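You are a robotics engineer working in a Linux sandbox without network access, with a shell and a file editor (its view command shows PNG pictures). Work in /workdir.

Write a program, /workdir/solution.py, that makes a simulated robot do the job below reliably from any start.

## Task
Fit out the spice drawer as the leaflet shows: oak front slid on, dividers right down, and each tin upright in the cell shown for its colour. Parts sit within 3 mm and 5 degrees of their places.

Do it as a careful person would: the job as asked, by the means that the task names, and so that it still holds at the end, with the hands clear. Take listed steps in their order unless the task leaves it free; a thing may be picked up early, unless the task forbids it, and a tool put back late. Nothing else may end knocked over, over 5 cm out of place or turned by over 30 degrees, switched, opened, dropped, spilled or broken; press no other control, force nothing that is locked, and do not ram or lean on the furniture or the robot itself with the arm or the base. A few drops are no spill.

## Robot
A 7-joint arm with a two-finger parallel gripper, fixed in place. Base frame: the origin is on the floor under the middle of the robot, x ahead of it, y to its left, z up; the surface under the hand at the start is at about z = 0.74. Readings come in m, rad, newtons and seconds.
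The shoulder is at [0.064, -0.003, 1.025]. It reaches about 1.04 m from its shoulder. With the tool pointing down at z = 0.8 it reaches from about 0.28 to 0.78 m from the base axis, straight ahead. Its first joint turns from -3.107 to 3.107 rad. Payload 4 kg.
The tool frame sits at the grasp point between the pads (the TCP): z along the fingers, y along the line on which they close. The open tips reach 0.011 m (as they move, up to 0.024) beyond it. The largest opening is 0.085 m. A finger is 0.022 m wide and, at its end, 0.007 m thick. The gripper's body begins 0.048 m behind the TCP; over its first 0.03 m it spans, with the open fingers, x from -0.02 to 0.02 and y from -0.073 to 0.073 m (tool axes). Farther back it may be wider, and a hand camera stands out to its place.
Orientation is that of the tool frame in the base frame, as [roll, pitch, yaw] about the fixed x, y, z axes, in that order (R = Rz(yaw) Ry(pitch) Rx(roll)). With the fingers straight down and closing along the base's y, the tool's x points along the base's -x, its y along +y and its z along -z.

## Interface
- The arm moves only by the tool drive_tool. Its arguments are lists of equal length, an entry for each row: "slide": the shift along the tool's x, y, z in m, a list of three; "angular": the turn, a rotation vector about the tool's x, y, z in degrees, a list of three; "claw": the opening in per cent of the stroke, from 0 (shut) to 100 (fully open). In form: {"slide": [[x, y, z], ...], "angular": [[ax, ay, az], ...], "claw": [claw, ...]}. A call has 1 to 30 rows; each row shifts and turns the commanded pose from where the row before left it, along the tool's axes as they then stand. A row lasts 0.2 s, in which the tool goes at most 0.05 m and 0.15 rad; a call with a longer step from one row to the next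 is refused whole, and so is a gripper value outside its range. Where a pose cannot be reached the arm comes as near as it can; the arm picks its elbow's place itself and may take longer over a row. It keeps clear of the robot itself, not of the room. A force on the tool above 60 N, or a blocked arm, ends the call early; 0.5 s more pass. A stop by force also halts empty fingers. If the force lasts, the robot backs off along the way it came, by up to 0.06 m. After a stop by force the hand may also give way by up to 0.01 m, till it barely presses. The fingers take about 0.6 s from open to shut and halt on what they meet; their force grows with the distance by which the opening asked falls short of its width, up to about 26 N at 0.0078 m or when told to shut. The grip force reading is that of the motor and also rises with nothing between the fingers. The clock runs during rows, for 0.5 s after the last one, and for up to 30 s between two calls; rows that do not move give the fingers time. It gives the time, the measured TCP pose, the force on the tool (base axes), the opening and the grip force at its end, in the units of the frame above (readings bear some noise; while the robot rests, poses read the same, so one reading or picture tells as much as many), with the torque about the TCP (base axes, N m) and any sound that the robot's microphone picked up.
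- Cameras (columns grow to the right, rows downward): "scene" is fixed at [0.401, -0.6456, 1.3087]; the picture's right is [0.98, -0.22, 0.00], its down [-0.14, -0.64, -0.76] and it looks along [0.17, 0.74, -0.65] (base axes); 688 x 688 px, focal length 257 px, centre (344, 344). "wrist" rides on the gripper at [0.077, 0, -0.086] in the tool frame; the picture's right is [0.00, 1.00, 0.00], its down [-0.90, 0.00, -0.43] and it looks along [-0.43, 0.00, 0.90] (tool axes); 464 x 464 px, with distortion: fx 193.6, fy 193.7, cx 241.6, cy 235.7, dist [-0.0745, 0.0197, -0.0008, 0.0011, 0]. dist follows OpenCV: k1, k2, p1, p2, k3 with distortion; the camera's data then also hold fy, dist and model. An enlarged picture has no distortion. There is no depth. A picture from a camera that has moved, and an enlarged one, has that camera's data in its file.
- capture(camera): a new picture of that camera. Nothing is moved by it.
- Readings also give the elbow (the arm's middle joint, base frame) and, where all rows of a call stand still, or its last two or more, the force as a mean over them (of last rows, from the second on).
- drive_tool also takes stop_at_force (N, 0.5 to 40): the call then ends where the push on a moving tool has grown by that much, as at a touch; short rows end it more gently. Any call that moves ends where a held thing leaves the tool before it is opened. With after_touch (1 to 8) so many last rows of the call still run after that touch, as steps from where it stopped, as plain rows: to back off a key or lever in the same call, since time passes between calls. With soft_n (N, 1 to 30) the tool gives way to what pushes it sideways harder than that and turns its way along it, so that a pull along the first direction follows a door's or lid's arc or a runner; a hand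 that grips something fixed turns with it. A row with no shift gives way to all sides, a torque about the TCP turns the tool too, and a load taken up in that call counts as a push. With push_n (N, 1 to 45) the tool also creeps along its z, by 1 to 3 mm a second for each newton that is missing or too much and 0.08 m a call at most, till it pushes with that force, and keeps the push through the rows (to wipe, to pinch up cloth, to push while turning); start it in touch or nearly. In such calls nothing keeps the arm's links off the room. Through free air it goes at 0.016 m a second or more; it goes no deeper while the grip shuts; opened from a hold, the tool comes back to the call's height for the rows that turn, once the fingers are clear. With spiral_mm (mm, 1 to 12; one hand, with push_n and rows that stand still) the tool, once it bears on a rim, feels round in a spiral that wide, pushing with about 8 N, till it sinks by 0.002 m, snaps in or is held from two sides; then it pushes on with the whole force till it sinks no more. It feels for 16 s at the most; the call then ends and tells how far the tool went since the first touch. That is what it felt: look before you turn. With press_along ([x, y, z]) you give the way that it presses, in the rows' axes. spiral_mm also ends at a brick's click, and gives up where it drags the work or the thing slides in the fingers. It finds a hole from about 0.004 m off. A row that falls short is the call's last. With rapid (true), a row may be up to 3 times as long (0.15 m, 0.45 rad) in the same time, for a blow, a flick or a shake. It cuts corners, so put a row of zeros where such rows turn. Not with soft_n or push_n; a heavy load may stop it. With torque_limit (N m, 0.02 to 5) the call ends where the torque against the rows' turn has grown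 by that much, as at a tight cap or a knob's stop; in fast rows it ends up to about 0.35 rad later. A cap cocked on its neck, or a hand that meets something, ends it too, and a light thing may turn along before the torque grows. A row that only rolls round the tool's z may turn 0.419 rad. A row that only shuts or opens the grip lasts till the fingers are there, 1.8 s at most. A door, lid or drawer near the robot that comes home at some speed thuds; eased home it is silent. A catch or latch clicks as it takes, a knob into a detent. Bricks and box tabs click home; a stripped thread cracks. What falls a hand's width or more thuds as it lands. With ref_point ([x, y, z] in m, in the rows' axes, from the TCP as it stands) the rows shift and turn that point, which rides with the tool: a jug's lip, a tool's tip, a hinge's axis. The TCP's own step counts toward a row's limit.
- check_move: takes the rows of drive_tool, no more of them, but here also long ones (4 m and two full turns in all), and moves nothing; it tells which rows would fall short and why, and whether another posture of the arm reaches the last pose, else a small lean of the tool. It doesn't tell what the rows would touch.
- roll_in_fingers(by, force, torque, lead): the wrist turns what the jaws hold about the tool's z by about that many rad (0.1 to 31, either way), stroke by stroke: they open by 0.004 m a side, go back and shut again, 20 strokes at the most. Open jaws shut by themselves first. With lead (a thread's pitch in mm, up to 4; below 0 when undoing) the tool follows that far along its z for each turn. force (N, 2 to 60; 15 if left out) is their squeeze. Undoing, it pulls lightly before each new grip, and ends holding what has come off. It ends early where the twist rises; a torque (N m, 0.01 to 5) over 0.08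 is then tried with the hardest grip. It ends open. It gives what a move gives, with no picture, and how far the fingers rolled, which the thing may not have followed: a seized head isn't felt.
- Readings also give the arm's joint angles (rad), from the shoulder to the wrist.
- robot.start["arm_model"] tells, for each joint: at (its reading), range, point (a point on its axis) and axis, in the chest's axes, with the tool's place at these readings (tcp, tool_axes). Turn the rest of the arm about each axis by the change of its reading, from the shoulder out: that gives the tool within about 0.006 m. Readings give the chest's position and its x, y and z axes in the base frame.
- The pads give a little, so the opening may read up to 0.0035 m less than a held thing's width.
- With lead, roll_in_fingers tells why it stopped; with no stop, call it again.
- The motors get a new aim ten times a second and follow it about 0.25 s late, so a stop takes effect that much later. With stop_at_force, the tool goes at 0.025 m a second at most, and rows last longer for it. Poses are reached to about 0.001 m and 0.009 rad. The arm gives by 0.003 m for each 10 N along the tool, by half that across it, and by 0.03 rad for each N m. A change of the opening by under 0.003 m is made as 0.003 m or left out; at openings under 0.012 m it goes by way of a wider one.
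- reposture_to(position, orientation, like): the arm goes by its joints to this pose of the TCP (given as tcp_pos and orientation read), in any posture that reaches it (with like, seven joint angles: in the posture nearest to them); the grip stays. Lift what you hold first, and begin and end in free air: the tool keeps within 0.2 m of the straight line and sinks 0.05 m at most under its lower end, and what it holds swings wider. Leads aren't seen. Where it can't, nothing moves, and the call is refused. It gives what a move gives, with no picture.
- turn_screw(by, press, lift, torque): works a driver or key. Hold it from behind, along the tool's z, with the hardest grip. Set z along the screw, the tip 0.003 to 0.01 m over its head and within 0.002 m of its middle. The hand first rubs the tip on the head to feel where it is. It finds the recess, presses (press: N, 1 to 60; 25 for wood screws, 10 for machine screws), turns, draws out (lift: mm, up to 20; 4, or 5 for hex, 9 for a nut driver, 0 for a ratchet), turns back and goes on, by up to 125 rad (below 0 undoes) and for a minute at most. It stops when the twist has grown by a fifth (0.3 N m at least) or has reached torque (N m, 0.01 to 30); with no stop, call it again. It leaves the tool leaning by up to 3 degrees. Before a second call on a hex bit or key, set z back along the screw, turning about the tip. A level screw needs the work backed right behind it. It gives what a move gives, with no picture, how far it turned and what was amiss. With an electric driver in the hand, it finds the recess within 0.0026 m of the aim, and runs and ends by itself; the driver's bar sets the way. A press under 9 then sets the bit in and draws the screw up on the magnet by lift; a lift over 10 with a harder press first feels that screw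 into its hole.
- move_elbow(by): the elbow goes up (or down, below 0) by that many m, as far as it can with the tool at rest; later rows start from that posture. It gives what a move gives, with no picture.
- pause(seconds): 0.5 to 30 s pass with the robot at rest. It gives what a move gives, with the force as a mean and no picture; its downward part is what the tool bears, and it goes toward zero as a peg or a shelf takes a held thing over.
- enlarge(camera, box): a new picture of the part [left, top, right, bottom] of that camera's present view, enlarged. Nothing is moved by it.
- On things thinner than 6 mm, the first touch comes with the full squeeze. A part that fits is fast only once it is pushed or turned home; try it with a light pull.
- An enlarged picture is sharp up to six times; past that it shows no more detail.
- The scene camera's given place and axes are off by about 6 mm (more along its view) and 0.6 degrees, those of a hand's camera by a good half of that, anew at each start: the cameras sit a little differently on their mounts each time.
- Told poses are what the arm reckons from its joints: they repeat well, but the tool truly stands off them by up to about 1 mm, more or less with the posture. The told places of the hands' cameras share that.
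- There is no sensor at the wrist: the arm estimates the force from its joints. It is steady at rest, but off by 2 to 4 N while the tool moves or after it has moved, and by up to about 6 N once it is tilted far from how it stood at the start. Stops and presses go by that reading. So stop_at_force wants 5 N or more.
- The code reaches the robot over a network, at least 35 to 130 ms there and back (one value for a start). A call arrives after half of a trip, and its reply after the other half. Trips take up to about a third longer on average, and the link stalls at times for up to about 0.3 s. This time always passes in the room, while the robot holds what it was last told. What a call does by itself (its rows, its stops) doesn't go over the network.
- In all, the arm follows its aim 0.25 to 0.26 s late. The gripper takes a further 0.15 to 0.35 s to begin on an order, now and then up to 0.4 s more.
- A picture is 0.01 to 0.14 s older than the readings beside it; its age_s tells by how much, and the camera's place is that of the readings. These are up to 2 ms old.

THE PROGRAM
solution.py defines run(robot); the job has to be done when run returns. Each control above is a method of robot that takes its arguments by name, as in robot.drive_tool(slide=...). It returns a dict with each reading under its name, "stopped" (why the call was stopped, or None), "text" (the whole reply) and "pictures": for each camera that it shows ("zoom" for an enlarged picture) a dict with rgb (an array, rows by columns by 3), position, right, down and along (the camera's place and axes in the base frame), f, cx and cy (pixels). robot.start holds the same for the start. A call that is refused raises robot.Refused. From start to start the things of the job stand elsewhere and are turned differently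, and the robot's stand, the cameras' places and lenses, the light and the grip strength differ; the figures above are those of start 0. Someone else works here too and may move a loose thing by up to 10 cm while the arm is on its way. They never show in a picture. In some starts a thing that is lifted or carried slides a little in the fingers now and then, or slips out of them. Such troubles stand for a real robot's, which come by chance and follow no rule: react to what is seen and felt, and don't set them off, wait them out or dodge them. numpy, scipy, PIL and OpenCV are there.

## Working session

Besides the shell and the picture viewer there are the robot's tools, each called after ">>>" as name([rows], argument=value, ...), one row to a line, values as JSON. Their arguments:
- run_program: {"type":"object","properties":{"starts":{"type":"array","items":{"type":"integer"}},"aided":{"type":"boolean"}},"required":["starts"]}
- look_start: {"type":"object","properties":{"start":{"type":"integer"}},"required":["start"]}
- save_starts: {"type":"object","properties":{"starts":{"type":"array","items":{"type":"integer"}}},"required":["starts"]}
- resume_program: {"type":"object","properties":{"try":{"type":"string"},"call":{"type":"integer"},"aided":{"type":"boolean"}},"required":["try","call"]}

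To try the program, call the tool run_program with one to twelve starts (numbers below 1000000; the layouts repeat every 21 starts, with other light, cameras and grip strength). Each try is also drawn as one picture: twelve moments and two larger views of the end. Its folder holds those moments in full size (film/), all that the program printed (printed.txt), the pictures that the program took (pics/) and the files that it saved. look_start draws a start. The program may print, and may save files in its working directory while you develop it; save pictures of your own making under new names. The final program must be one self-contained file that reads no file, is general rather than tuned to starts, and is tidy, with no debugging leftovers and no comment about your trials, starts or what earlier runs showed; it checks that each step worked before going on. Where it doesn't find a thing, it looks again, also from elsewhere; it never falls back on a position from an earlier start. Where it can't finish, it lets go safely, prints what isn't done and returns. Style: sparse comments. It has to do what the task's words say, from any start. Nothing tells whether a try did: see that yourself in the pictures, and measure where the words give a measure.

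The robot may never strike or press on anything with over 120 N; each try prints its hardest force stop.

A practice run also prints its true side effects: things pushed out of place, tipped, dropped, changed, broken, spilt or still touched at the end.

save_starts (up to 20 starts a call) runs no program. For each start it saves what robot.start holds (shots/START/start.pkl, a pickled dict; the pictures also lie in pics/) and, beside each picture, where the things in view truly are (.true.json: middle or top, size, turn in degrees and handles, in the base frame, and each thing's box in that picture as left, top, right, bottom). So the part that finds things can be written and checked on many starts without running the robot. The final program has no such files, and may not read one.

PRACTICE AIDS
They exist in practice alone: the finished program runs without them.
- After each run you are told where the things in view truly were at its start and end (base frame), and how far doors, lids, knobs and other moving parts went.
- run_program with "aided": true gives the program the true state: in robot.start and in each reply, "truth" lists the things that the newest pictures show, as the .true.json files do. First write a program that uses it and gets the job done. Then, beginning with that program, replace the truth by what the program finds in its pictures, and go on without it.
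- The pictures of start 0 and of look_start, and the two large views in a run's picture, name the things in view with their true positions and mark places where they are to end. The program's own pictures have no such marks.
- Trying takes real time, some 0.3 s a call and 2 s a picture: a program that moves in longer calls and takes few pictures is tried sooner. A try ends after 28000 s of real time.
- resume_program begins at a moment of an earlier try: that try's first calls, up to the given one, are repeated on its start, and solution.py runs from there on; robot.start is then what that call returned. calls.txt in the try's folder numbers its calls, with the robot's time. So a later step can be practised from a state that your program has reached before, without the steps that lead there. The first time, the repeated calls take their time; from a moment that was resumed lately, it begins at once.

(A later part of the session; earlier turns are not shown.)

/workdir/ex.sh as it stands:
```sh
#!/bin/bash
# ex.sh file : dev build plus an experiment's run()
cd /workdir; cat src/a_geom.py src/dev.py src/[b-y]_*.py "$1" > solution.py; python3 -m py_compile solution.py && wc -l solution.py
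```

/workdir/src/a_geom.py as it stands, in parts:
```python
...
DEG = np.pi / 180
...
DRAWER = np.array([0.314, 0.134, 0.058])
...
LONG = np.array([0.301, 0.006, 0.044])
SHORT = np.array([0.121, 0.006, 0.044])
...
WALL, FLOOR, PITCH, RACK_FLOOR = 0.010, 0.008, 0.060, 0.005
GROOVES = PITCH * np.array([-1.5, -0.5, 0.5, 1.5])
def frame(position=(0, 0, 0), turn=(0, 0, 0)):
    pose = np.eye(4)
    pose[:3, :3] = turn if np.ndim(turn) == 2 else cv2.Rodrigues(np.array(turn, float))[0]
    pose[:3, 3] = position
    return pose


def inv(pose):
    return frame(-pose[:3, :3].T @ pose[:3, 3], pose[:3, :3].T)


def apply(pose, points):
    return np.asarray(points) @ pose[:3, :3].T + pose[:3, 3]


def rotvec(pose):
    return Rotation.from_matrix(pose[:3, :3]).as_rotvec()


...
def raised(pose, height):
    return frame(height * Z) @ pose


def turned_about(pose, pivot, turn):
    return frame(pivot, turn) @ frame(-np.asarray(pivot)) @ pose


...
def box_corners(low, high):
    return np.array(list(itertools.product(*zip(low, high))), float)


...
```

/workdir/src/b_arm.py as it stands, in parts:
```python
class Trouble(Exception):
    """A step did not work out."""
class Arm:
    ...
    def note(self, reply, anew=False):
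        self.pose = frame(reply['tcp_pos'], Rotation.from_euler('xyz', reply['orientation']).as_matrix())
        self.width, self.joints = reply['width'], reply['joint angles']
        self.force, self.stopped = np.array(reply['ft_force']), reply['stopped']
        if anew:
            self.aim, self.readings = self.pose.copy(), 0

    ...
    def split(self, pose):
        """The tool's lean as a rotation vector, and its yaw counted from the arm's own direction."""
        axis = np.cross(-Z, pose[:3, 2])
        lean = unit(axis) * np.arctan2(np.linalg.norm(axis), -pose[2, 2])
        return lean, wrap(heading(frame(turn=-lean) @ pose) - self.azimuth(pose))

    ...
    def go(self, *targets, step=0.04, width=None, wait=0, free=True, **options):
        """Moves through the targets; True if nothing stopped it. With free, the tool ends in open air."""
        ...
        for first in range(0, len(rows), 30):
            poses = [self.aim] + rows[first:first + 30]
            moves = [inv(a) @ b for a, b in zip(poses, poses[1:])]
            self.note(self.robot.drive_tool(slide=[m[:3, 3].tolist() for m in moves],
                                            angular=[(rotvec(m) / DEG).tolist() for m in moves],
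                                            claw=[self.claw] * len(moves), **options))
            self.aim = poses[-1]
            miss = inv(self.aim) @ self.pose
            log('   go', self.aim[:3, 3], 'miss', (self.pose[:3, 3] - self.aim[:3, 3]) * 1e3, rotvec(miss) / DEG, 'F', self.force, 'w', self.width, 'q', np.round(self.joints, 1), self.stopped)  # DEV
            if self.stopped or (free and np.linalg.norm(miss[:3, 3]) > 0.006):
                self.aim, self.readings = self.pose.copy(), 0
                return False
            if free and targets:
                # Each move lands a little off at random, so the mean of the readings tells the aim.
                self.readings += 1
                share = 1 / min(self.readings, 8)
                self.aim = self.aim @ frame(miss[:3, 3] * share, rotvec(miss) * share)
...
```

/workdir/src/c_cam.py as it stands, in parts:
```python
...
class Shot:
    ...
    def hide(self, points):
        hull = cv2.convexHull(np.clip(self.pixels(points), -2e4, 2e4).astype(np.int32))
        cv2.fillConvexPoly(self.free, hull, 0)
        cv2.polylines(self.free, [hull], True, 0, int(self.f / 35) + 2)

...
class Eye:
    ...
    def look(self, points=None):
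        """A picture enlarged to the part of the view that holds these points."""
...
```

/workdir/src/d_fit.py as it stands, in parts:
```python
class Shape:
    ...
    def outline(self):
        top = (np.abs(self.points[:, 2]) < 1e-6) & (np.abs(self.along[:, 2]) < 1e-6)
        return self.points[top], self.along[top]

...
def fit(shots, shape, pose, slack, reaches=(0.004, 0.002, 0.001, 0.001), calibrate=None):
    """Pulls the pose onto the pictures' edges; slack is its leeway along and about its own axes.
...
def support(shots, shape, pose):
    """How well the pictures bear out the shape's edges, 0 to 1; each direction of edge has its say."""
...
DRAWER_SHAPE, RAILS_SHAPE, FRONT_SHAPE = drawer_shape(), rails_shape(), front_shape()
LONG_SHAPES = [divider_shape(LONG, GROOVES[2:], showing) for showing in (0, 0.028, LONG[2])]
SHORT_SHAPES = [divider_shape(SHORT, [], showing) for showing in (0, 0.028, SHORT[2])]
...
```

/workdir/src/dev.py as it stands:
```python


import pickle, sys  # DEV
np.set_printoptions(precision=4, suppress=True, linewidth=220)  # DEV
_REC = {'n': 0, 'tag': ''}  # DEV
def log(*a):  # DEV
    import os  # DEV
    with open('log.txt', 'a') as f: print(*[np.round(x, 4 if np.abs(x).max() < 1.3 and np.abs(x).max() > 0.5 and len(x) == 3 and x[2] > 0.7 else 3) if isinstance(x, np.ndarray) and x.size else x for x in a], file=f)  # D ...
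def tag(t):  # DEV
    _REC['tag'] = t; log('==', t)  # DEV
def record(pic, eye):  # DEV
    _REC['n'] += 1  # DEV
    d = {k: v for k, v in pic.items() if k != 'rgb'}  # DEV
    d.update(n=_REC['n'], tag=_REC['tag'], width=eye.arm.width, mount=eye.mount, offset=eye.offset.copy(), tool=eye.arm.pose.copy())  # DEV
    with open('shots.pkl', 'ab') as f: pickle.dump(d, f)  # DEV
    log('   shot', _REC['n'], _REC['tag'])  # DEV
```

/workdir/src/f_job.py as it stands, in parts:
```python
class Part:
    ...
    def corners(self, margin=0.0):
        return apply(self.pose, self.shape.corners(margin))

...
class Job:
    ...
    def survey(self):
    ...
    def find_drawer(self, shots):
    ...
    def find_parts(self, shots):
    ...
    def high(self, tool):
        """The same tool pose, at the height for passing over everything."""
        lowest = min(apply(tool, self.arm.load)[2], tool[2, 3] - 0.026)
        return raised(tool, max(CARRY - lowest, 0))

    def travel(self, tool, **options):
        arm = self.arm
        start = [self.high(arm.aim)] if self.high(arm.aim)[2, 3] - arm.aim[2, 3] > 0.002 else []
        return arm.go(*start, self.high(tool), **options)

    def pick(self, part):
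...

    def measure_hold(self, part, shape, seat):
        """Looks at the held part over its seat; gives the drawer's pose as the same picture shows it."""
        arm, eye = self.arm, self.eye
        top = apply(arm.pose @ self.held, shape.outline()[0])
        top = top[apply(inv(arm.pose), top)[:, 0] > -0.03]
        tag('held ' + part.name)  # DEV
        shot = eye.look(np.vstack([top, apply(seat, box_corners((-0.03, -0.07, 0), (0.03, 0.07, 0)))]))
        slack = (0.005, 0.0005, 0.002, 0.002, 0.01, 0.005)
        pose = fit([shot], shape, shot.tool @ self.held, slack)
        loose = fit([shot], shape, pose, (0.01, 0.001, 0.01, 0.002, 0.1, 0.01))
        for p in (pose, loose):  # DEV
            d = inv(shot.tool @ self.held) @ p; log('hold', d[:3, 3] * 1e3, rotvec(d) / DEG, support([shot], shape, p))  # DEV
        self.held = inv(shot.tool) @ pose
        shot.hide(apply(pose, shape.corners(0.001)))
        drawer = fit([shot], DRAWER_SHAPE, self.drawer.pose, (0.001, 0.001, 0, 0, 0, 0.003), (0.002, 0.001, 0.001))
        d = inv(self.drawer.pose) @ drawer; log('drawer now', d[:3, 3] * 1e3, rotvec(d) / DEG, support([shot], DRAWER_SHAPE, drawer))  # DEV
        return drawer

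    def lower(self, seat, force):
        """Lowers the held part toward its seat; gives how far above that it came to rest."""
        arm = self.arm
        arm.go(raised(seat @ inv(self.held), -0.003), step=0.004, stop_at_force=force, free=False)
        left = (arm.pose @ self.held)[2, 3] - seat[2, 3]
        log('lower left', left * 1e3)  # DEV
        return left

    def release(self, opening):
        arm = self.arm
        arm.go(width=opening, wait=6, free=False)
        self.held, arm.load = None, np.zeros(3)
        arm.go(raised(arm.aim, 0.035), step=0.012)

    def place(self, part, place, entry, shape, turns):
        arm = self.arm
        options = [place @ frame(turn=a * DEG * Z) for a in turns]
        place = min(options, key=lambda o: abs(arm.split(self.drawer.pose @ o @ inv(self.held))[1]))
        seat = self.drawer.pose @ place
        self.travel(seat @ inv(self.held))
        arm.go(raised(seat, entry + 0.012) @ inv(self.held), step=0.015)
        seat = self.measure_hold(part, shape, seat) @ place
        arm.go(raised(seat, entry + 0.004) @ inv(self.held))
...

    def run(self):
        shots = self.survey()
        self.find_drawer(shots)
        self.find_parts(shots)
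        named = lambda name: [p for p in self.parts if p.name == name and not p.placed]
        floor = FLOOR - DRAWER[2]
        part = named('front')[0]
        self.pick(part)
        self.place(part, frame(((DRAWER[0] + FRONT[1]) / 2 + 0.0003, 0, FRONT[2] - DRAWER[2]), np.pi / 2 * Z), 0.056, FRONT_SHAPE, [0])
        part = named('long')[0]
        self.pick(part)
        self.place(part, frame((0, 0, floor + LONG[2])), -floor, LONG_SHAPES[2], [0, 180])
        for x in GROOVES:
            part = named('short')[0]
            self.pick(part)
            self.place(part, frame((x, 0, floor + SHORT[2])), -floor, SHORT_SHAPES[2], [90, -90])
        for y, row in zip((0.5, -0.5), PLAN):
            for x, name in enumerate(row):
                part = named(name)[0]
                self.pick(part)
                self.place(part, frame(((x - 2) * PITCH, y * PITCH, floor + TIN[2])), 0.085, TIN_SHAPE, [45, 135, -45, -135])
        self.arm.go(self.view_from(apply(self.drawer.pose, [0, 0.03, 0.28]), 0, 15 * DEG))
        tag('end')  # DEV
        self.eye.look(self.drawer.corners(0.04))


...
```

View /workdir/m.png

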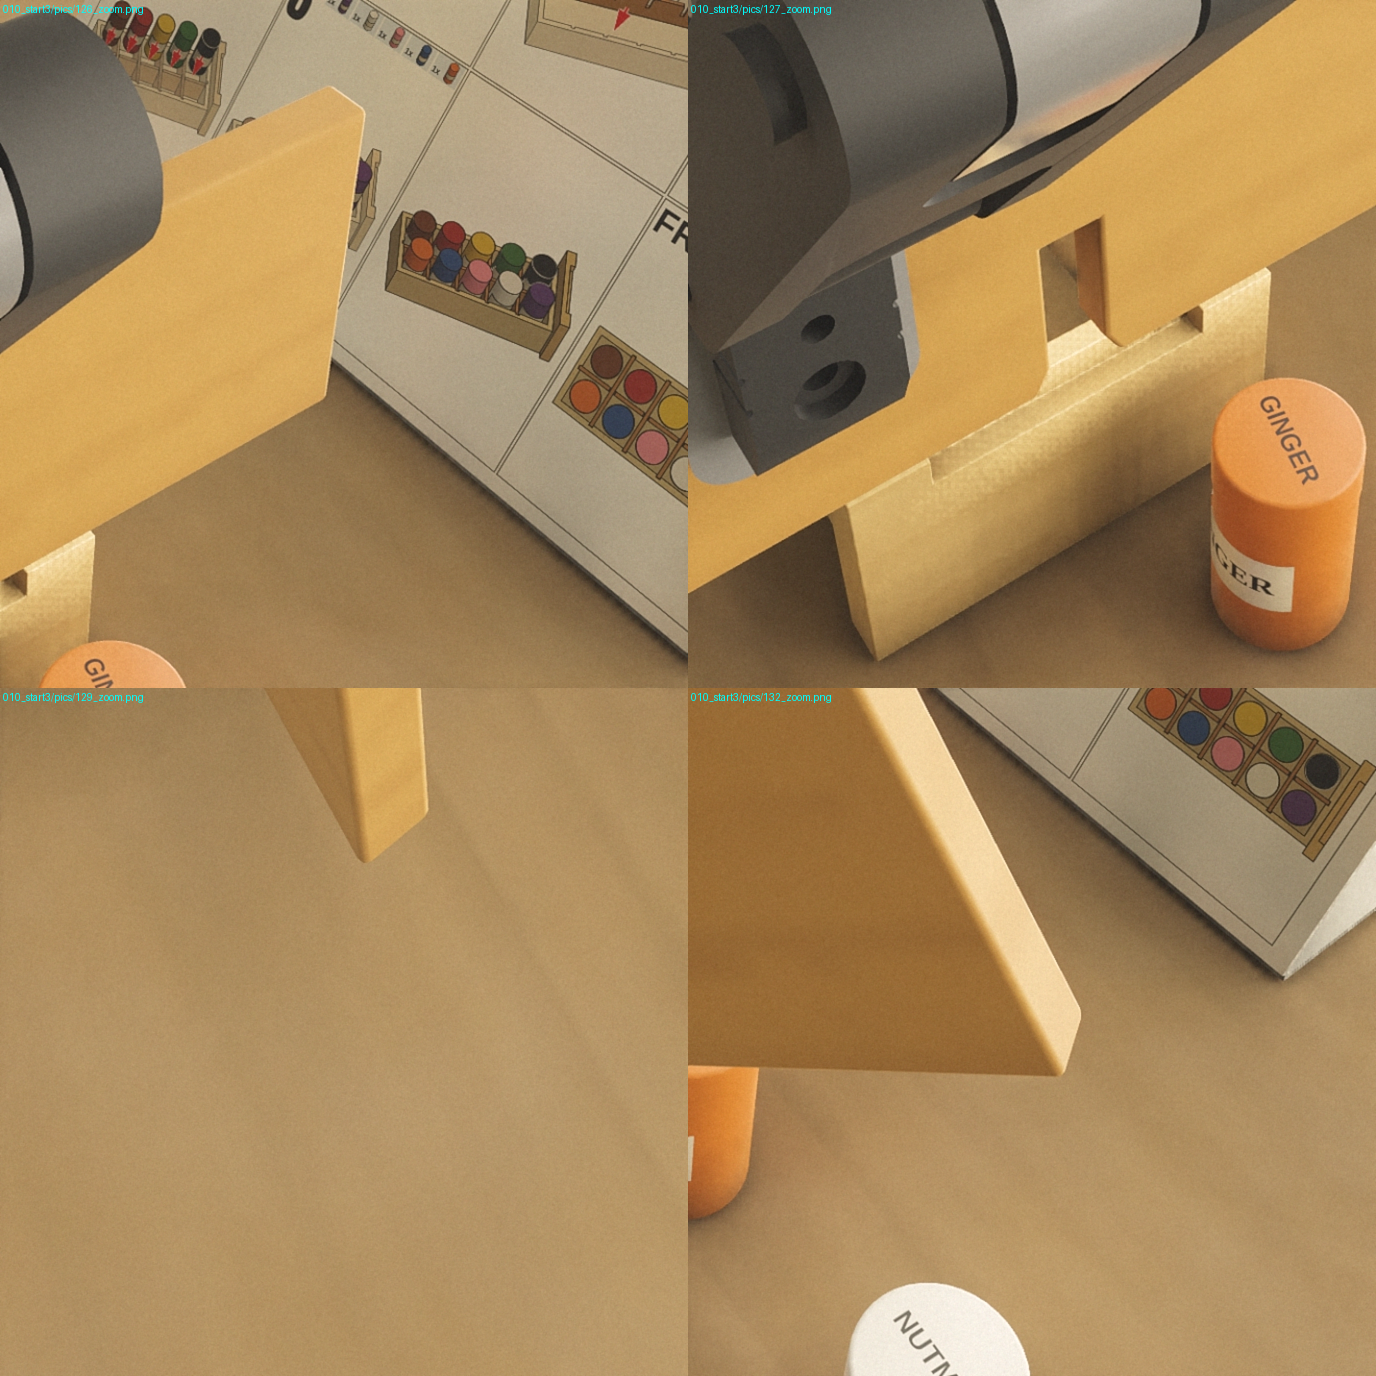

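```bash
cd /workdir && python3 - <<'EOF'
import re
p='src/b_arm.py'; s=open(p).read()
s=s.replace("""'F', self.force, 'w', self.width, 'q', np.round(self.joints, 1), self.stopped)  # DEV""","""'F', self.force, 'T', self.torque, 'w', self.width, (self.stopped or '')[:110])  # DEV""")
s=s.replace("""        if anew:
""","""        self.torque = np.array(reply['torque'])  # DEV
        if anew:
""")
open(p,'w').write(s)
p='src/f_job.py'; s=open(p).read()
a=s.index("    def measure_hold"); b=s.index("    def run(self)")
s=s[:a]+'''    def measure_hold(self, part, shape, seat):
        """Looks at the held part over its seat; gives the drawer's pose as the same picture shows it."""
        arm, eye = self.arm, self.eye
        top = apply(arm.pose @ self.held, shape.outline()[0])
        top = top[apply(inv(arm.pose), top)[:, 0] > -0.03]
        tag('held ' + part.name)  # DEV
        margin = 0.008 * arm.pose[:3, 0]
        shot = eye.look(np.vstack([top + margin, top, apply(seat, box_corners((-0.03, -0.07, 0), (0.03, 0.07, 0)))]))
        slack = (0.005, 0.0005, 0.002, 0.002, 0.01, 0.005)
        pose = fit([shot], shape, shot.tool @ self.held, slack)
        loose = fit([shot], shape, pose, (0.01, 0.001, 0.01, 0.002, 0.1, 0.01))
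        for p in (pose, loose):  # DEV
            d = inv(shot.tool @ self.held) @ p; log('hold', d[:3, 3] * 1e3, rotvec(d) / DEG, round(support([shot], shape, p), 2))  # DEV
        self.held = inv(shot.tool) @ pose
        shot.hide(apply(pose, shape.corners(0.001)))
        drawer = fit([shot], DRAWER_SHAPE, self.drawer.pose, (0.003, 0.003, 0, 0, 0, 0.01))
        d = inv(self.drawer.pose) @ drawer; log('drawer now', d[:3, 3] * 1e3, rotvec(d) / DEG, round(support([shot], DRAWER_SHAPE, drawer), 2))  # DEV
        self.drawer.pose = drawer
        return drawer

    def carry(self, *poses, **options):
        """Moves the held part through these poses of its own."""
        return self.arm.go(*[pose @ inv(self.held) for pose in poses], **options)

    def lower(self, seat, force):
        """Lowers the held part toward its seat; gives how far above that it came to rest."""
        self.carry(raised(seat, -0.003), step=0.004, stop_at_force=force, free=False)
        left = (self.arm.pose @ self.held)[2, 3] - seat[2, 3]
        log('lower left', round(left * 1e3, 1))  # DEV
        return left

    def thread(self, part, seat, entry):
        """Starts a divider into its grooves one end after the other, swaying till each end drops in."""
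        length, corner = part.size[0], part.size * [0.5, 0, -1]
        reach = 0.001 + length / 300

        def pose(depth, shift, lift, far=0.0, near=0.0):
            turn = (0, lift / length, (far - near) / length)
            return seat @ frame((shift, far, entry - depth)) @ turned_about(np.eye(4), corner, turn)

        sway = reach * np.sin(np.arange(1, 25) * np.pi / 2)
        self.carry(pose(-0.004, -0.002, 0.011))
        first = [pose(d, -0.002, 0.011, s, s) for d, s in zip(np.linspace(-0.0015, 0.004, 24), sway)]
        second = [pose(0.005, 0.0007, h, 0, s) for h, s in zip(np.linspace(0.0065, 0.001, 24), sway)]
        options = dict(stop_at_force=10, free=False)
        return (self.carry(*first, **options) and self.carry(pose(0.005, 0.0007, 0.011), *second, **options)
                and self.carry(pose(0.007, 0, 0), **options))

    def level(self, seat, entry):
        """Presses a divider onto the rim beside its grooves, which sets it straight in the fingers."""
        rest = seat @ frame((0, 0.018, entry))
        self.carry(raised(rest, 0.012))
        self.carry(raised(rest, -0.014), step=0.003, stop_at_force=20, free=False)
        log('level', ((inv(self.arm.pose @ self.held) @ rest)[:3, 3]) * 1e3)  # DEV
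        drop = (self.arm.pose @ self.held)[2, 3] - rest[2, 3]
        self.held = inv(self.arm.pose) @ raised(self.arm.pose @ self.held, -drop)

    def release(self, opening):
        arm = self.arm
        arm.go(width=opening, wait=6, free=False)
        self.held, arm.load = None, np.zeros(3)
        arm.go(raised(arm.aim, 0.035), step=0.012)

    def place(self, part, place, entry, shape, turns):
        arm = self.arm
        options = [place @ frame(turn=a * DEG * Z) for a in turns]
        place = min(options, key=lambda o: abs(arm.split(self.drawer.pose @ o @ inv(self.held))[1]))
        seat = self.drawer.pose @ place
        self.travel(seat @ inv(self.held))
        divider = part.name in ('long', 'short')
        for attempt in range(5):
            self.carry(raised(seat, entry + 0.012), step=0.015)
            seat = self.measure_hold(part, shape, seat) @ place
            if divider:
                left = self.lower(seat, 10) if self.thread(part, seat, entry) else entry
            else:
                self.carry(raised(seat, entry + 0.004))
                left = self.lower(seat, 8)
            if left < 0.004:
                break
            arm.go(raised(arm.aim, entry + 0.02 - left), step=0.01)
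            if divider:
                self.level(seat, entry)
        else:
            raise Trouble('not in')
        self.release(part.size[1] + 0.014)
        part.pose, part.placed = seat, True
        arm.go(self.high(arm.aim))
        tag('after ' + part.name)  # DEV
        self.eye.look(part.corners(0.02))

'''+s[b:]
open(p,'w').write(s)
EOF
cat > dev/e2.py <<'EOF'

def run(robot):
    job = Job(robot); arm = job.arm
    shots = job.survey(); job.find_drawer(shots); job.find_parts(shots)
    rng = np.random.default_rng(int(robot.start['tcp_pos'][0]*1e4))
    floor = FLOOR - DRAWER[2]; entry = -floor
    for name, place, shape, turns in (('long', frame((0, 0, floor + LONG[2])), LONG_SHAPES[2], [0, 180]), ('short', frame((GROOVES[1], 0, floor + SHORT[2])), SHORT_SHAPES[2], [90, -90])):
        part = [p for p in job.parts if p.name == name][0]
        job.pick(part)
        options = [place @ frame(turn=a * DEG * Z) for a in turns]
        place = min(options, key=lambda o: abs(arm.split(job.drawer.pose @ o @ inv(job.held))[1]))
        seat = job.drawer.pose @ place
        job.travel(seat @ inv(job.held))
        for k in range(9):
            job.carry(raised(seat, entry + 0.012), step=0.015)
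            seat = job.measure_hold(part, shape, seat) @ place
            e = rng.uniform(-1, 1, 3) * [0.0008, 0.0006, 0.0006 / (part.size[0] / 2)] * (k < 8)
            off = seat @ frame((e[0], e[1], 0), (0, 0, e[2]))
            ok = job.thread(part, off, entry)
            left = job.lower(off, 10) if ok else entry
            log('TRIAL', name, np.array([e[0], e[1] + e[2] * part.size[0] / 2, e[1] - e[2] * part.size[0] / 2]) * 1e3, ok, round(left * 1e3, 1))
            if k < 8:
                arm.go(raised(arm.aim, entry + 0.02 - left), step=0.01)
                if left > 0.004: job.level(seat, entry)
        job.release(0.02); part.pose = seat; arm.go(job.high(arm.aim))
EOF
./ex.sh dev/e2.py
```

```text
864 solution.py
```

>>> run_program(starts=[3,0,2], aided=true)

```text
start 3: the program ran to its end; ended at 434 s after 214 calls; force stops 0; side effects: none; picture: runs/011_start3/film.png
truly, at the start (base frame, m): oak drawer front middle [0.753, -0.296, 0.786], turned 37.0 degrees; long divider middle [0.766, 0.046, 0.767], turned -94.0 degrees; short divider middle [0.685, -0.025, 0.767], turned -94.0 degrees; short divider middle [0.695, 0.127, 0.767], turned -94.0 degrees; short divider middle [0.723, -0.027, 0.767], turned -94.0 degrees; short divider middle [0.733, 0.125, 0.767], turned -94.0 degrees; cinnamon tin middle [0.608, 0.315, 0.782], turned -124.0 degrees; paprika tin middle [0.538, 0.207, 0.782], turned -90.0 degrees; turmeric tin middle [0.429, -0.255, 0.782], turned -84.0 degrees; thyme tin middle [0.702, 0.233, 0.782], turned -74.0 degrees; cloves tin middle [0.464, 0.339, 0.782], turned -37.0 degrees; ginger tin middle [0.615, -0.239, 0.782], turned -102.0 degrees; poppy seeds tin middle [0.684, 0.316, 0.782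], turned -94.0 degrees; mace tin middle [0.624, 0.22, 0.782], turned -92.0 degrees; nutmeg tin middle [0.603, -0.366, 0.782], turned -94.0 degrees; juniper tin middle [0.509, -0.293, 0.782], turned -33.0 degrees
truly, at the end (base frame, m): oak drawer front middle [0.753, -0.296, 0.786], turned 37.0 degrees; long divider middle [0.58, -0.014, 0.776], turned -92.0 degrees; short divider middle [0.567, -0.011, 0.792], turned 2.0 degrees; short divider middle [0.695, 0.127, 0.767], turned -94.0 degrees; short divider middle [0.723, -0.027, 0.767], turned -94.0 degrees; short divider middle [0.733, 0.125, 0.767], turned -94.0 degrees; paprika tin middle [0.538, 0.207, 0.782], turned -90.0 degrees; turmeric tin middle [0.429, -0.255, 0.782], turned -84.0 degrees; thyme tin middle [0.702, 0.233, 0.782], turned -74.0 degrees; cloves tin middle [0.464, 0.339, 0.782], turned -37.0 degrees; ginger tin middle [0.615, -0.239, 0.782], turned -102.0 degrees; poppy seeds tin middle [0.684, 0.316, 0.782], turned -94.0 degrees; mace tin middle [0.624, 0.22, 0.782], turned -92.0 degrees; nutmeg tin middle [0.603, -0.366, 0.782], turned -94.0 degrees; juniper tin middle [0.509, -0.293, 0.782], turned -33.0 degrees; spice drawer box middle [0.571, -0.022, 0.769], turned -91.0 degrees

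start 0: the program ran to its end; ended at 438 s after 218 calls; force stops 0; side effects: none; picture: runs/011_start0/film.png
truly, at the start (base frame, m): oak drawer front middle [0.751, -0.314, 0.786], turned 14.0 degrees; long divider middle [0.785, -0.006, 0.767], turned -85.0 degrees; short divider middle [0.715, -0.088, 0.767], turned -85.0 degrees; short divider middle [0.703, 0.063, 0.767], turned -85.0 degrees; short divider middle [0.753, -0.085, 0.767], turned -85.0 degrees; short divider middle [0.741, 0.066, 0.767], turned -85.0 degrees; cinnamon tin middle [0.505, 0.166, 0.782], turned -154.0 degrees; paprika tin middle [0.388, 0.165, 0.782], turned 8.0 degrees; turmeric tin middle [0.42, -0.275, 0.782], turned -114.0 degrees; thyme tin middle [0.71, 0.175, 0.782], turned -78.0 degrees; cloves tin middle [0.566, 0.255, 0.782], turned 50.0 degrees; ginger tin middle [0.635, -0.302, 0.782], turned 130.0 degrees; poppy seeds tin middle [0.746, 0.271, 0.782], turned -94.0 degrees; mace tin middle [0.594, 0.148, 0.782], turned -100.0 degrees; nutmeg tin middle [0.597, -0.395, 0.782], turned -82.0 degrees; juniper tin middle [0.528, -0.283, 0.782], turned -68.0 degrees
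truly, at the end (base frame, m): oak drawer front middle [0.751, -0.314, 0.786], turned 14.0 degrees; long divider middle [0.583, -0.062, 0.777], turned -87.0 degrees; short divider middle [0.558, -0.022, 0.796], turned -180.0 degrees; short divider middle [0.704, 0.063, 0.767], turned -85.0 degrees; short divider middle [0.754, -0.085, 0.767], turned -85.0 degrees; short divider middle [0.742, 0.066, 0.767], turned -85.0 degrees; cinnamon tin middle [0.505, 0.166, 0.782], turned -154.0 degrees; paprika tin middle [0.388, 0.165, 0.782], turned 8.0 degrees; turmeric tin middle [0.42, -0.275, 0.782], turned -114.0 degrees; thyme tin middle [0.71, 0.175, 0.782], turned -78.0 degrees; cloves tin middle [0.566, 0.255, 0.782], turned 50.0 degrees; ginger tin middle [0.635, -0.302, 0.782], turned 130.0 degrees; poppy seeds tin middle [0.746, 0.271, 0.782], turned -94.0 degrees; mace tin middle [0.594, 0.148, 0.782], turned -100.0 degrees; nutmeg tin middle [0.597, -0.395, 0.782], turned -82.0 degrees; juniper tin middle [0.528, -0.283, 0.782], turned -68.0 degrees

start 2: the program ran to its end; ended at 426 s after 216 calls; force stops 0; side effects: none; picture: runs/011_start2/film.png
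truly, at the start (base frame, m): oak drawer front middle [0.775, -0.306, 0.786], turned 9.0 degrees; long divider middle [0.788, -0.021, 0.767], turned -90.0 degrees; short divider middle [0.712, -0.097, 0.767], turned -90.0 degrees; short divider middle [0.712, 0.055, 0.767], turned -90.0 degrees; short divider middle [0.75, -0.097, 0.767], turned -90.0 degrees; short divider middle [0.75, 0.055, 0.767], turned -90.0 degrees; cinnamon tin middle [0.649, 0.264, 0.782], turned 63.0 degrees; paprika tin middle [0.508, 0.16, 0.782], turned -129.0 degrees; turmeric tin middle [0.479, -0.436, 0.782], turned -60.0 degrees; thyme tin middle [0.728, 0.168, 0.782], turned -81.0 degrees; cloves tin middle [0.419, 0.277, 0.782], turned -52.0 degrees; ginger tin middle [0.664, -0.307, 0.782], turned -153.0 degrees; poppy seeds tin middle [0.745, 0.242, 0.782], turned -81.0 degrees; mace tin middle [0.609, 0.178, 0.782], turned -102.0 degrees; nutmeg tin middle [0.539, -0.304, 0.782], turned -74.0 degrees; juniper tin middle [0.45, -0.283, 0.782], turned -80.0 degrees
truly, at the end (base frame, m): oak drawer front middle [0.775, -0.306, 0.786], turned 9.0 degrees; long divider middle [0.567, -0.06, 0.795], turned -91.0 degrees; short divider middle [0.567, -0.033, 0.817], turned -8.0 degrees; short divider middle [0.713, 0.055, 0.767], turned -90.0 degrees; short divider middle [0.751, -0.097, 0.767], turned -90.0 degrees; short divider middle [0.751, 0.055, 0.767], turned -90.0 degrees; cinnamon tin middle [0.649, 0.264, 0.782], turned 63.0 degrees; paprika tin middle [0.508, 0.16, 0.782], turned -129.0 degrees; turmeric tin middle [0.479, -0.436, 0.782], turned -60.0 degrees; thyme tin middle [0.728, 0.168, 0.782], turned -81.0 degrees; cloves tin middle [0.419, 0.277, 0.782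], turned -52.0 degrees; poppy seeds tin middle [0.745, 0.242, 0.782], turned -81.0 degrees; mace tin middle [0.609, 0.178, 0.782], turned -102.0 degrees; nutmeg tin middle [0.539, -0.304, 0.782], turned -74.0 degrees; juniper tin middle [0.45, -0.283, 0.782], turned -80.0 degrees; spice drawer box middle [0.569, -0.07, 0.769], turned -90.0 degrees
```

```bash
cd /workdir && for s in 3 0 2; do echo S$s; grep -E "TRIAL|^hold|drawer now|level" runs/011_start$s/log.txt | head -24 | cut -c1-120; done; grep -A22 -m1 "held long" runs/011_start3/log.txt | cut -c1-220
```

```text
S3
hold [ 0.156  0.265 -0.234] [0.    0.02  0.121] 0.47
hold [ 1.586  0.349 -2.641] [-0.002  2.018  0.203] 0.57
drawer now [ 0.05   0.204 -0.   ] [0.    0.    0.002] 0.83
TRIAL long [0.572 0.305 0.284] True 3.3
hold [ 1.205  0.082 -0.664] [0.    0.052 0.014] 0.51
hold [ 1.366  0.052 -3.759] [-0.     1.172  0.106] 0.61
drawer now [ 2.301  0.174 -0.   ] [ 0.     0.    -0.087] 0.78
TRIAL long [-0.481  0.221  0.38 ] True 2.4
hold [ 0.168  0.006 -0.872] [ 0.     0.065 -0.022] 0.56
hold [ 0.178 -0.024 -3.162] [0.    1.278 0.057] 0.6
drawer now [-0.139  0.251 -0.   ] [ 0.     0.    -0.068] 0.83
TRIAL long [-0.739 -0.472 -0.203] True 26.6
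level [-0.096 -0.413 14.68 ]
hold [ 0.718 -0.058 -0.158] [-0.     0.012 -0.022] 0.16
hold [ 0.241 -0.397 -2.355] [-0.     1.015 -0.217] 0.24
drawer now [ 3.073 -0.508 -0.   ] [ 0.     0.    -0.063] 0.79
TRIAL long [0.704 0.338 0.097] True 41.3
level [-0.42  -0.679  8.259]
hold [ 0.645 -0.044 -0.011] [-0.     0.    -0.014] 0.16
hold [ 1.863 -0.479 -3.568] [ 0.     1.345 -0.229] 0.34
drawer now [-0.049 -0.212 -0.   ] [ 0.     0.    -0.115] 0.32
TRIAL long [ 0.208 -0.319 -0.186] True 48.5
level [ 0.3824 -0.202   1.1357]
hold [ 0.076 -0.1   -0.067] [-0.     0.006 -0.035] 0.19
S0
hold [0.57  0.268 0.199] [ 0.    -0.011  0.147] 0.52
hold [0.58  0.314 0.699] [-0.     0.128  0.16 ] 0.53
drawer now [ 0.195  0.067 -0.   ] [0.    0.    0.022] 0.77
TRIAL long [ 0.077 -0.235  0.207] True -1.9
hold [-0.076  0.053  0.236] [ 0.    -0.008  0.036] 0.55
hold [-0.076  0.063  0.685] [-0.     0.213  0.046] 0.56
drawer now [ 0.964 -0.043 -0.   ] [ 0.     0.    -0.087] 0.77
TRIAL long [ 0.714 -0.238 -0.175] True 30.7
level [ 0.153  0.004 14.198]
hold [-0.726  0.025 -0.434] [0.    0.036 0.018] 0.34
hold [-1.906  0.073 -4.358] [-0.     1.169  0.043] 0.5
drawer now [-2.86   0.072  0.   ] [-0.     0.     0.043] 0.75
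TRIAL long [ 0.016 -0.02  -1.173] True 37.8
level [-0.479  0.304 12.136]
hold [-0.102 -0.194 -0.14 ] [-0.     0.013 -0.075] 0.23
hold [-0.546 -0.086 -6.952] [ 0.002  2.511 -0.022] 0.43
drawer now [-2.666 -0.158  0.   ] [-0.    -0.     0.164] 0.75
TRIAL long [-0.236  0.736  0.211] True 49.7
level [-0.676 -1.004  0.036]
hold [ 0.862 -0.088 -0.147] [-0.     0.008 -0.01 ] 0.24
hold [-0.63  -0.053 -5.342] [0.    2.089 0.09 ] 0.39
drawer now [ 2.174  0.757 -0.   ] [ 0.     0.    -0.108] 0.53
TRIAL long [0.6384 0.3527 0.7606] True 49.7
level [ 0.841 -0.902  0.137]
S2
hold [ 0.122  0.335 -0.312] [0.    0.047 0.181] 0.46
hold [ 0.113  0.913 -0.842] [ 0.002 -0.962  0.102] 0.56
drawer now [0.355 0.31  0.   ] [-0.    -0.     0.007] 0.77
TRIAL long [-0.501  0.191  0.06 ] True 0.3
hold [0.033 0.347 0.052] [-0.    -0.009  0.088] 0.53
hold [ 0.014  0.702 -0.369] [ 0.001 -0.776 -0.065] 0.54
drawer now [-0.267 -0.116  0.   ] [-0.    -0.    -0.059] 0.76
TRIAL long [-0.578 -0.995  0.035] True 25.3
level [-0.138 -0.845 13.894]
hold [-0.753  0.165 -0.053] [-0.     0.003  0.021] 0.31
hold [-0.337  0.302 -4.004] [-0.     0.899 -0.087] 0.33
drawer now [3.447 0.206 0.   ] [-0.    -0.     0.067] 0.75
TRIAL long [0.169 0.089 0.53 ] True 39.1
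level [-0.293  0.099 10.445]
hold [-0.698  0.092 -0.017] [-0.     0.002  0.039] 0.3
hold [-0.693  0.193 -0.206] [-0.     0.093  0.012] 0.3
drawer now [-2.919 -0.903 -0.   ] [-0.     0.    -0.194] 0.52
TRIAL long [ 0.756 -0.009  0.454] True 49.5
level [-0.581 -0.667  0.018]
hold [-0.082 -0.016 -0.007] [ 0.    -0.    -0.038] 0.32
hold [-0.061  0.073 -0.302] [ 0.     0.039 -0.103] 0.32
drawer now [-0.065  0.322 -0.   ] [-0.     0.    -0.046] 0.52
TRIAL long [ 0.179 -0.699  0.227] True 49.7
level [-0.316 -0.1    0.   ]
== held long
   shot 14 held long
hold [ 0.156  0.265 -0.234] [0.    0.02  0.121] 0.47
hold [ 1.586  0.349 -2.641] [-0.002  2.018  0.203] 0.57
drawer now [ 0.05   0.204 -0.   ] [0.    0.    0.002] 0.83
   go [ 0.5683 -0.0113  0.8542] miss [-0.328 -0.066 -0.719] [0.102 0.068 0.173] F [-0.3  0.   1.5] T [ 0.2  -0.01  0.15] w 0.006 
   go [ 0.5683 -0.0113  0.8462] miss [ 0.272 -0.166 -0.219] [0.102 0.183 0.173] F [0.1 0.3 1.2] T [0.01 0.01 0.05] w 0.006 
   go [ 0.5683 -0.0124  0.8402] miss [-0.328 -0.799  0.454] [-0.091  0.17   0.002] F [-0.6  1.5  1.8] T [-0.1  -0.19  0.12] w 0.006 
   go [ 0.5683 -0.0115  0.8377] miss [ 0.172 -0.853  0.355] [-0.091 -0.02   0.001] F [-0.8  1.1  1.6] T [-0.15 -0.12  0.17] w 0.006 
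   go [ 0.5683 -0.0115  0.7917] miss [ 0.272 -1.353  6.255] [-0.091 -0.02   0.001] F [-0.3  1.5  2.4] T [-0.13  0.08  0.15] w 0.006 stopped in row 12: the force on the tool changed by as much as was asked; the commanded 
lower left 3.3
TRIAL long [0.572 0.305 0.284] True 3.3
   go [ 0.5686 -0.0129  0.8647] miss [-0.2    1.2   -0.046] [ 0.068 -0.     0.   ] F [-0.1  0.4 -0.9] T [ 0.07  0.   -0.02] w 0.006 
   go [ 0.568  -0.011   0.8567] miss [ 0.366 -1.225  0.455] [-0.091 -0.02  -0.002] F [0.7 0.7 0. ] T [-0.04  0.2   0.03] w 0.006 
== held long
   shot 15 held long
hold [ 1.205  0.082 -0.664] [0.    0.052 0.014] 0.51
hold [ 1.366  0.052 -3.759] [-0.     1.172  0.106] 0.61
drawer now [ 2.301  0.174 -0.   ] [ 0.     0.    -0.087] 0.78
   go [ 0.5684 -0.0114  0.8549] miss [ 0.07  -0.001  0.074] [ 0.091 -0.099 -0.133] F [-1.3  0.3  0.3] T [ 0.04 -0.18  0.13] w 0.006 
   go [ 0.5684 -0.0114  0.8469] miss [ 0.2699 -0.0013  0.8741] [ 0.089  0.016 -0.191] F [-0.6  0.1 -0.2] T [ 0.03 -0.1   0.04] w 0.006 
   go [ 0.5684 -0.0124  0.8409] miss [-0.428 -0.357  0.687] [ 0.15   0.518 -0.249] F [-0.5  1.4 -0.5] T [-0.1  -0.1   0.17] w 0.006 
   go [ 0.5684 -0.0116  0.8384] miss [ 0.1703 -1.0133  1.0915] [ 0.149  0.328 -0.134] F [-0.4  1.5  0. ] T [-0.03 -0.1   0.2 ] w 0.006 
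```

```bash
cd /workdir && for r in 005 006 007; do echo R$r; wc -l runs/${r}_start3/printed.txt; done; sed -n '/^def run/,$p' runs/007_start3/solution.py | head -50; head -70 runs/007_start3/printed.txt | cut -c1-200
```

```text
R005
11 runs/005_start3/printed.txt
R006
35 runs/006_start3/printed.txt
R007
2 runs/007_start3/printed.txt
def run(robot):
    a = Arm(robot); k = Kin(robot.start)
    repost(a, k, [0.45, -0.05, 1.0], down(0))
    a.go([0.57, 0.0, 0.9], down(0.0))
    L=[]
    def raw(s, an=(0,0,0), n=1, **kw):
        o=a.take(robot.drive_tool(slide=[list(map(float,s))]*n, angular=[list(an)]*n, claw=[100]*n, **kw))
        L.append(list(np.array(s)*n)+list(np.array(an)*n)+o['tcp_pos']+o['orientation']+o['joint angles']+o['ft_force'])
    raw((0,0,0))
    for i in range(20): raw((0.0003,0,0))
    for i in range(20): raw((0,0.0003,0))
    for i in range(20): raw((-0.0003,0,0))
    for i in range(20): raw((0,-0.0003,0))
    for i in range(12): raw((0,0,0.0003))
    for i in range(12): raw((0,0,0),(0,0,0.1))
    for i in range(12): raw((0,0,0),(0,0.1,0))
    rng=np.random.default_rng(0)
    for i in range(30): raw(np.r_[rng.normal(size=2)*0.003,0])
    np.save('log.npy',np.array(L))
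repost [ 0.45 -0.05  1.  ] err [-0.4 -0.2 -0.3] 7.5 [-0.13  0.25  0.    1.72  0.    1.17  0.13] [-0.105, 0.25, 0.037, 1.724, -0.014, 1.169, 0.143] 0.0
go [0.57 0.   0.9 ] err [ 0.4 -0.3  1.3] rot [0.03 0.23 0.11] None 9.7 [-0.007, 0.606, -0.009, 1.501, 0.005, 1.033, -0.003] []
```

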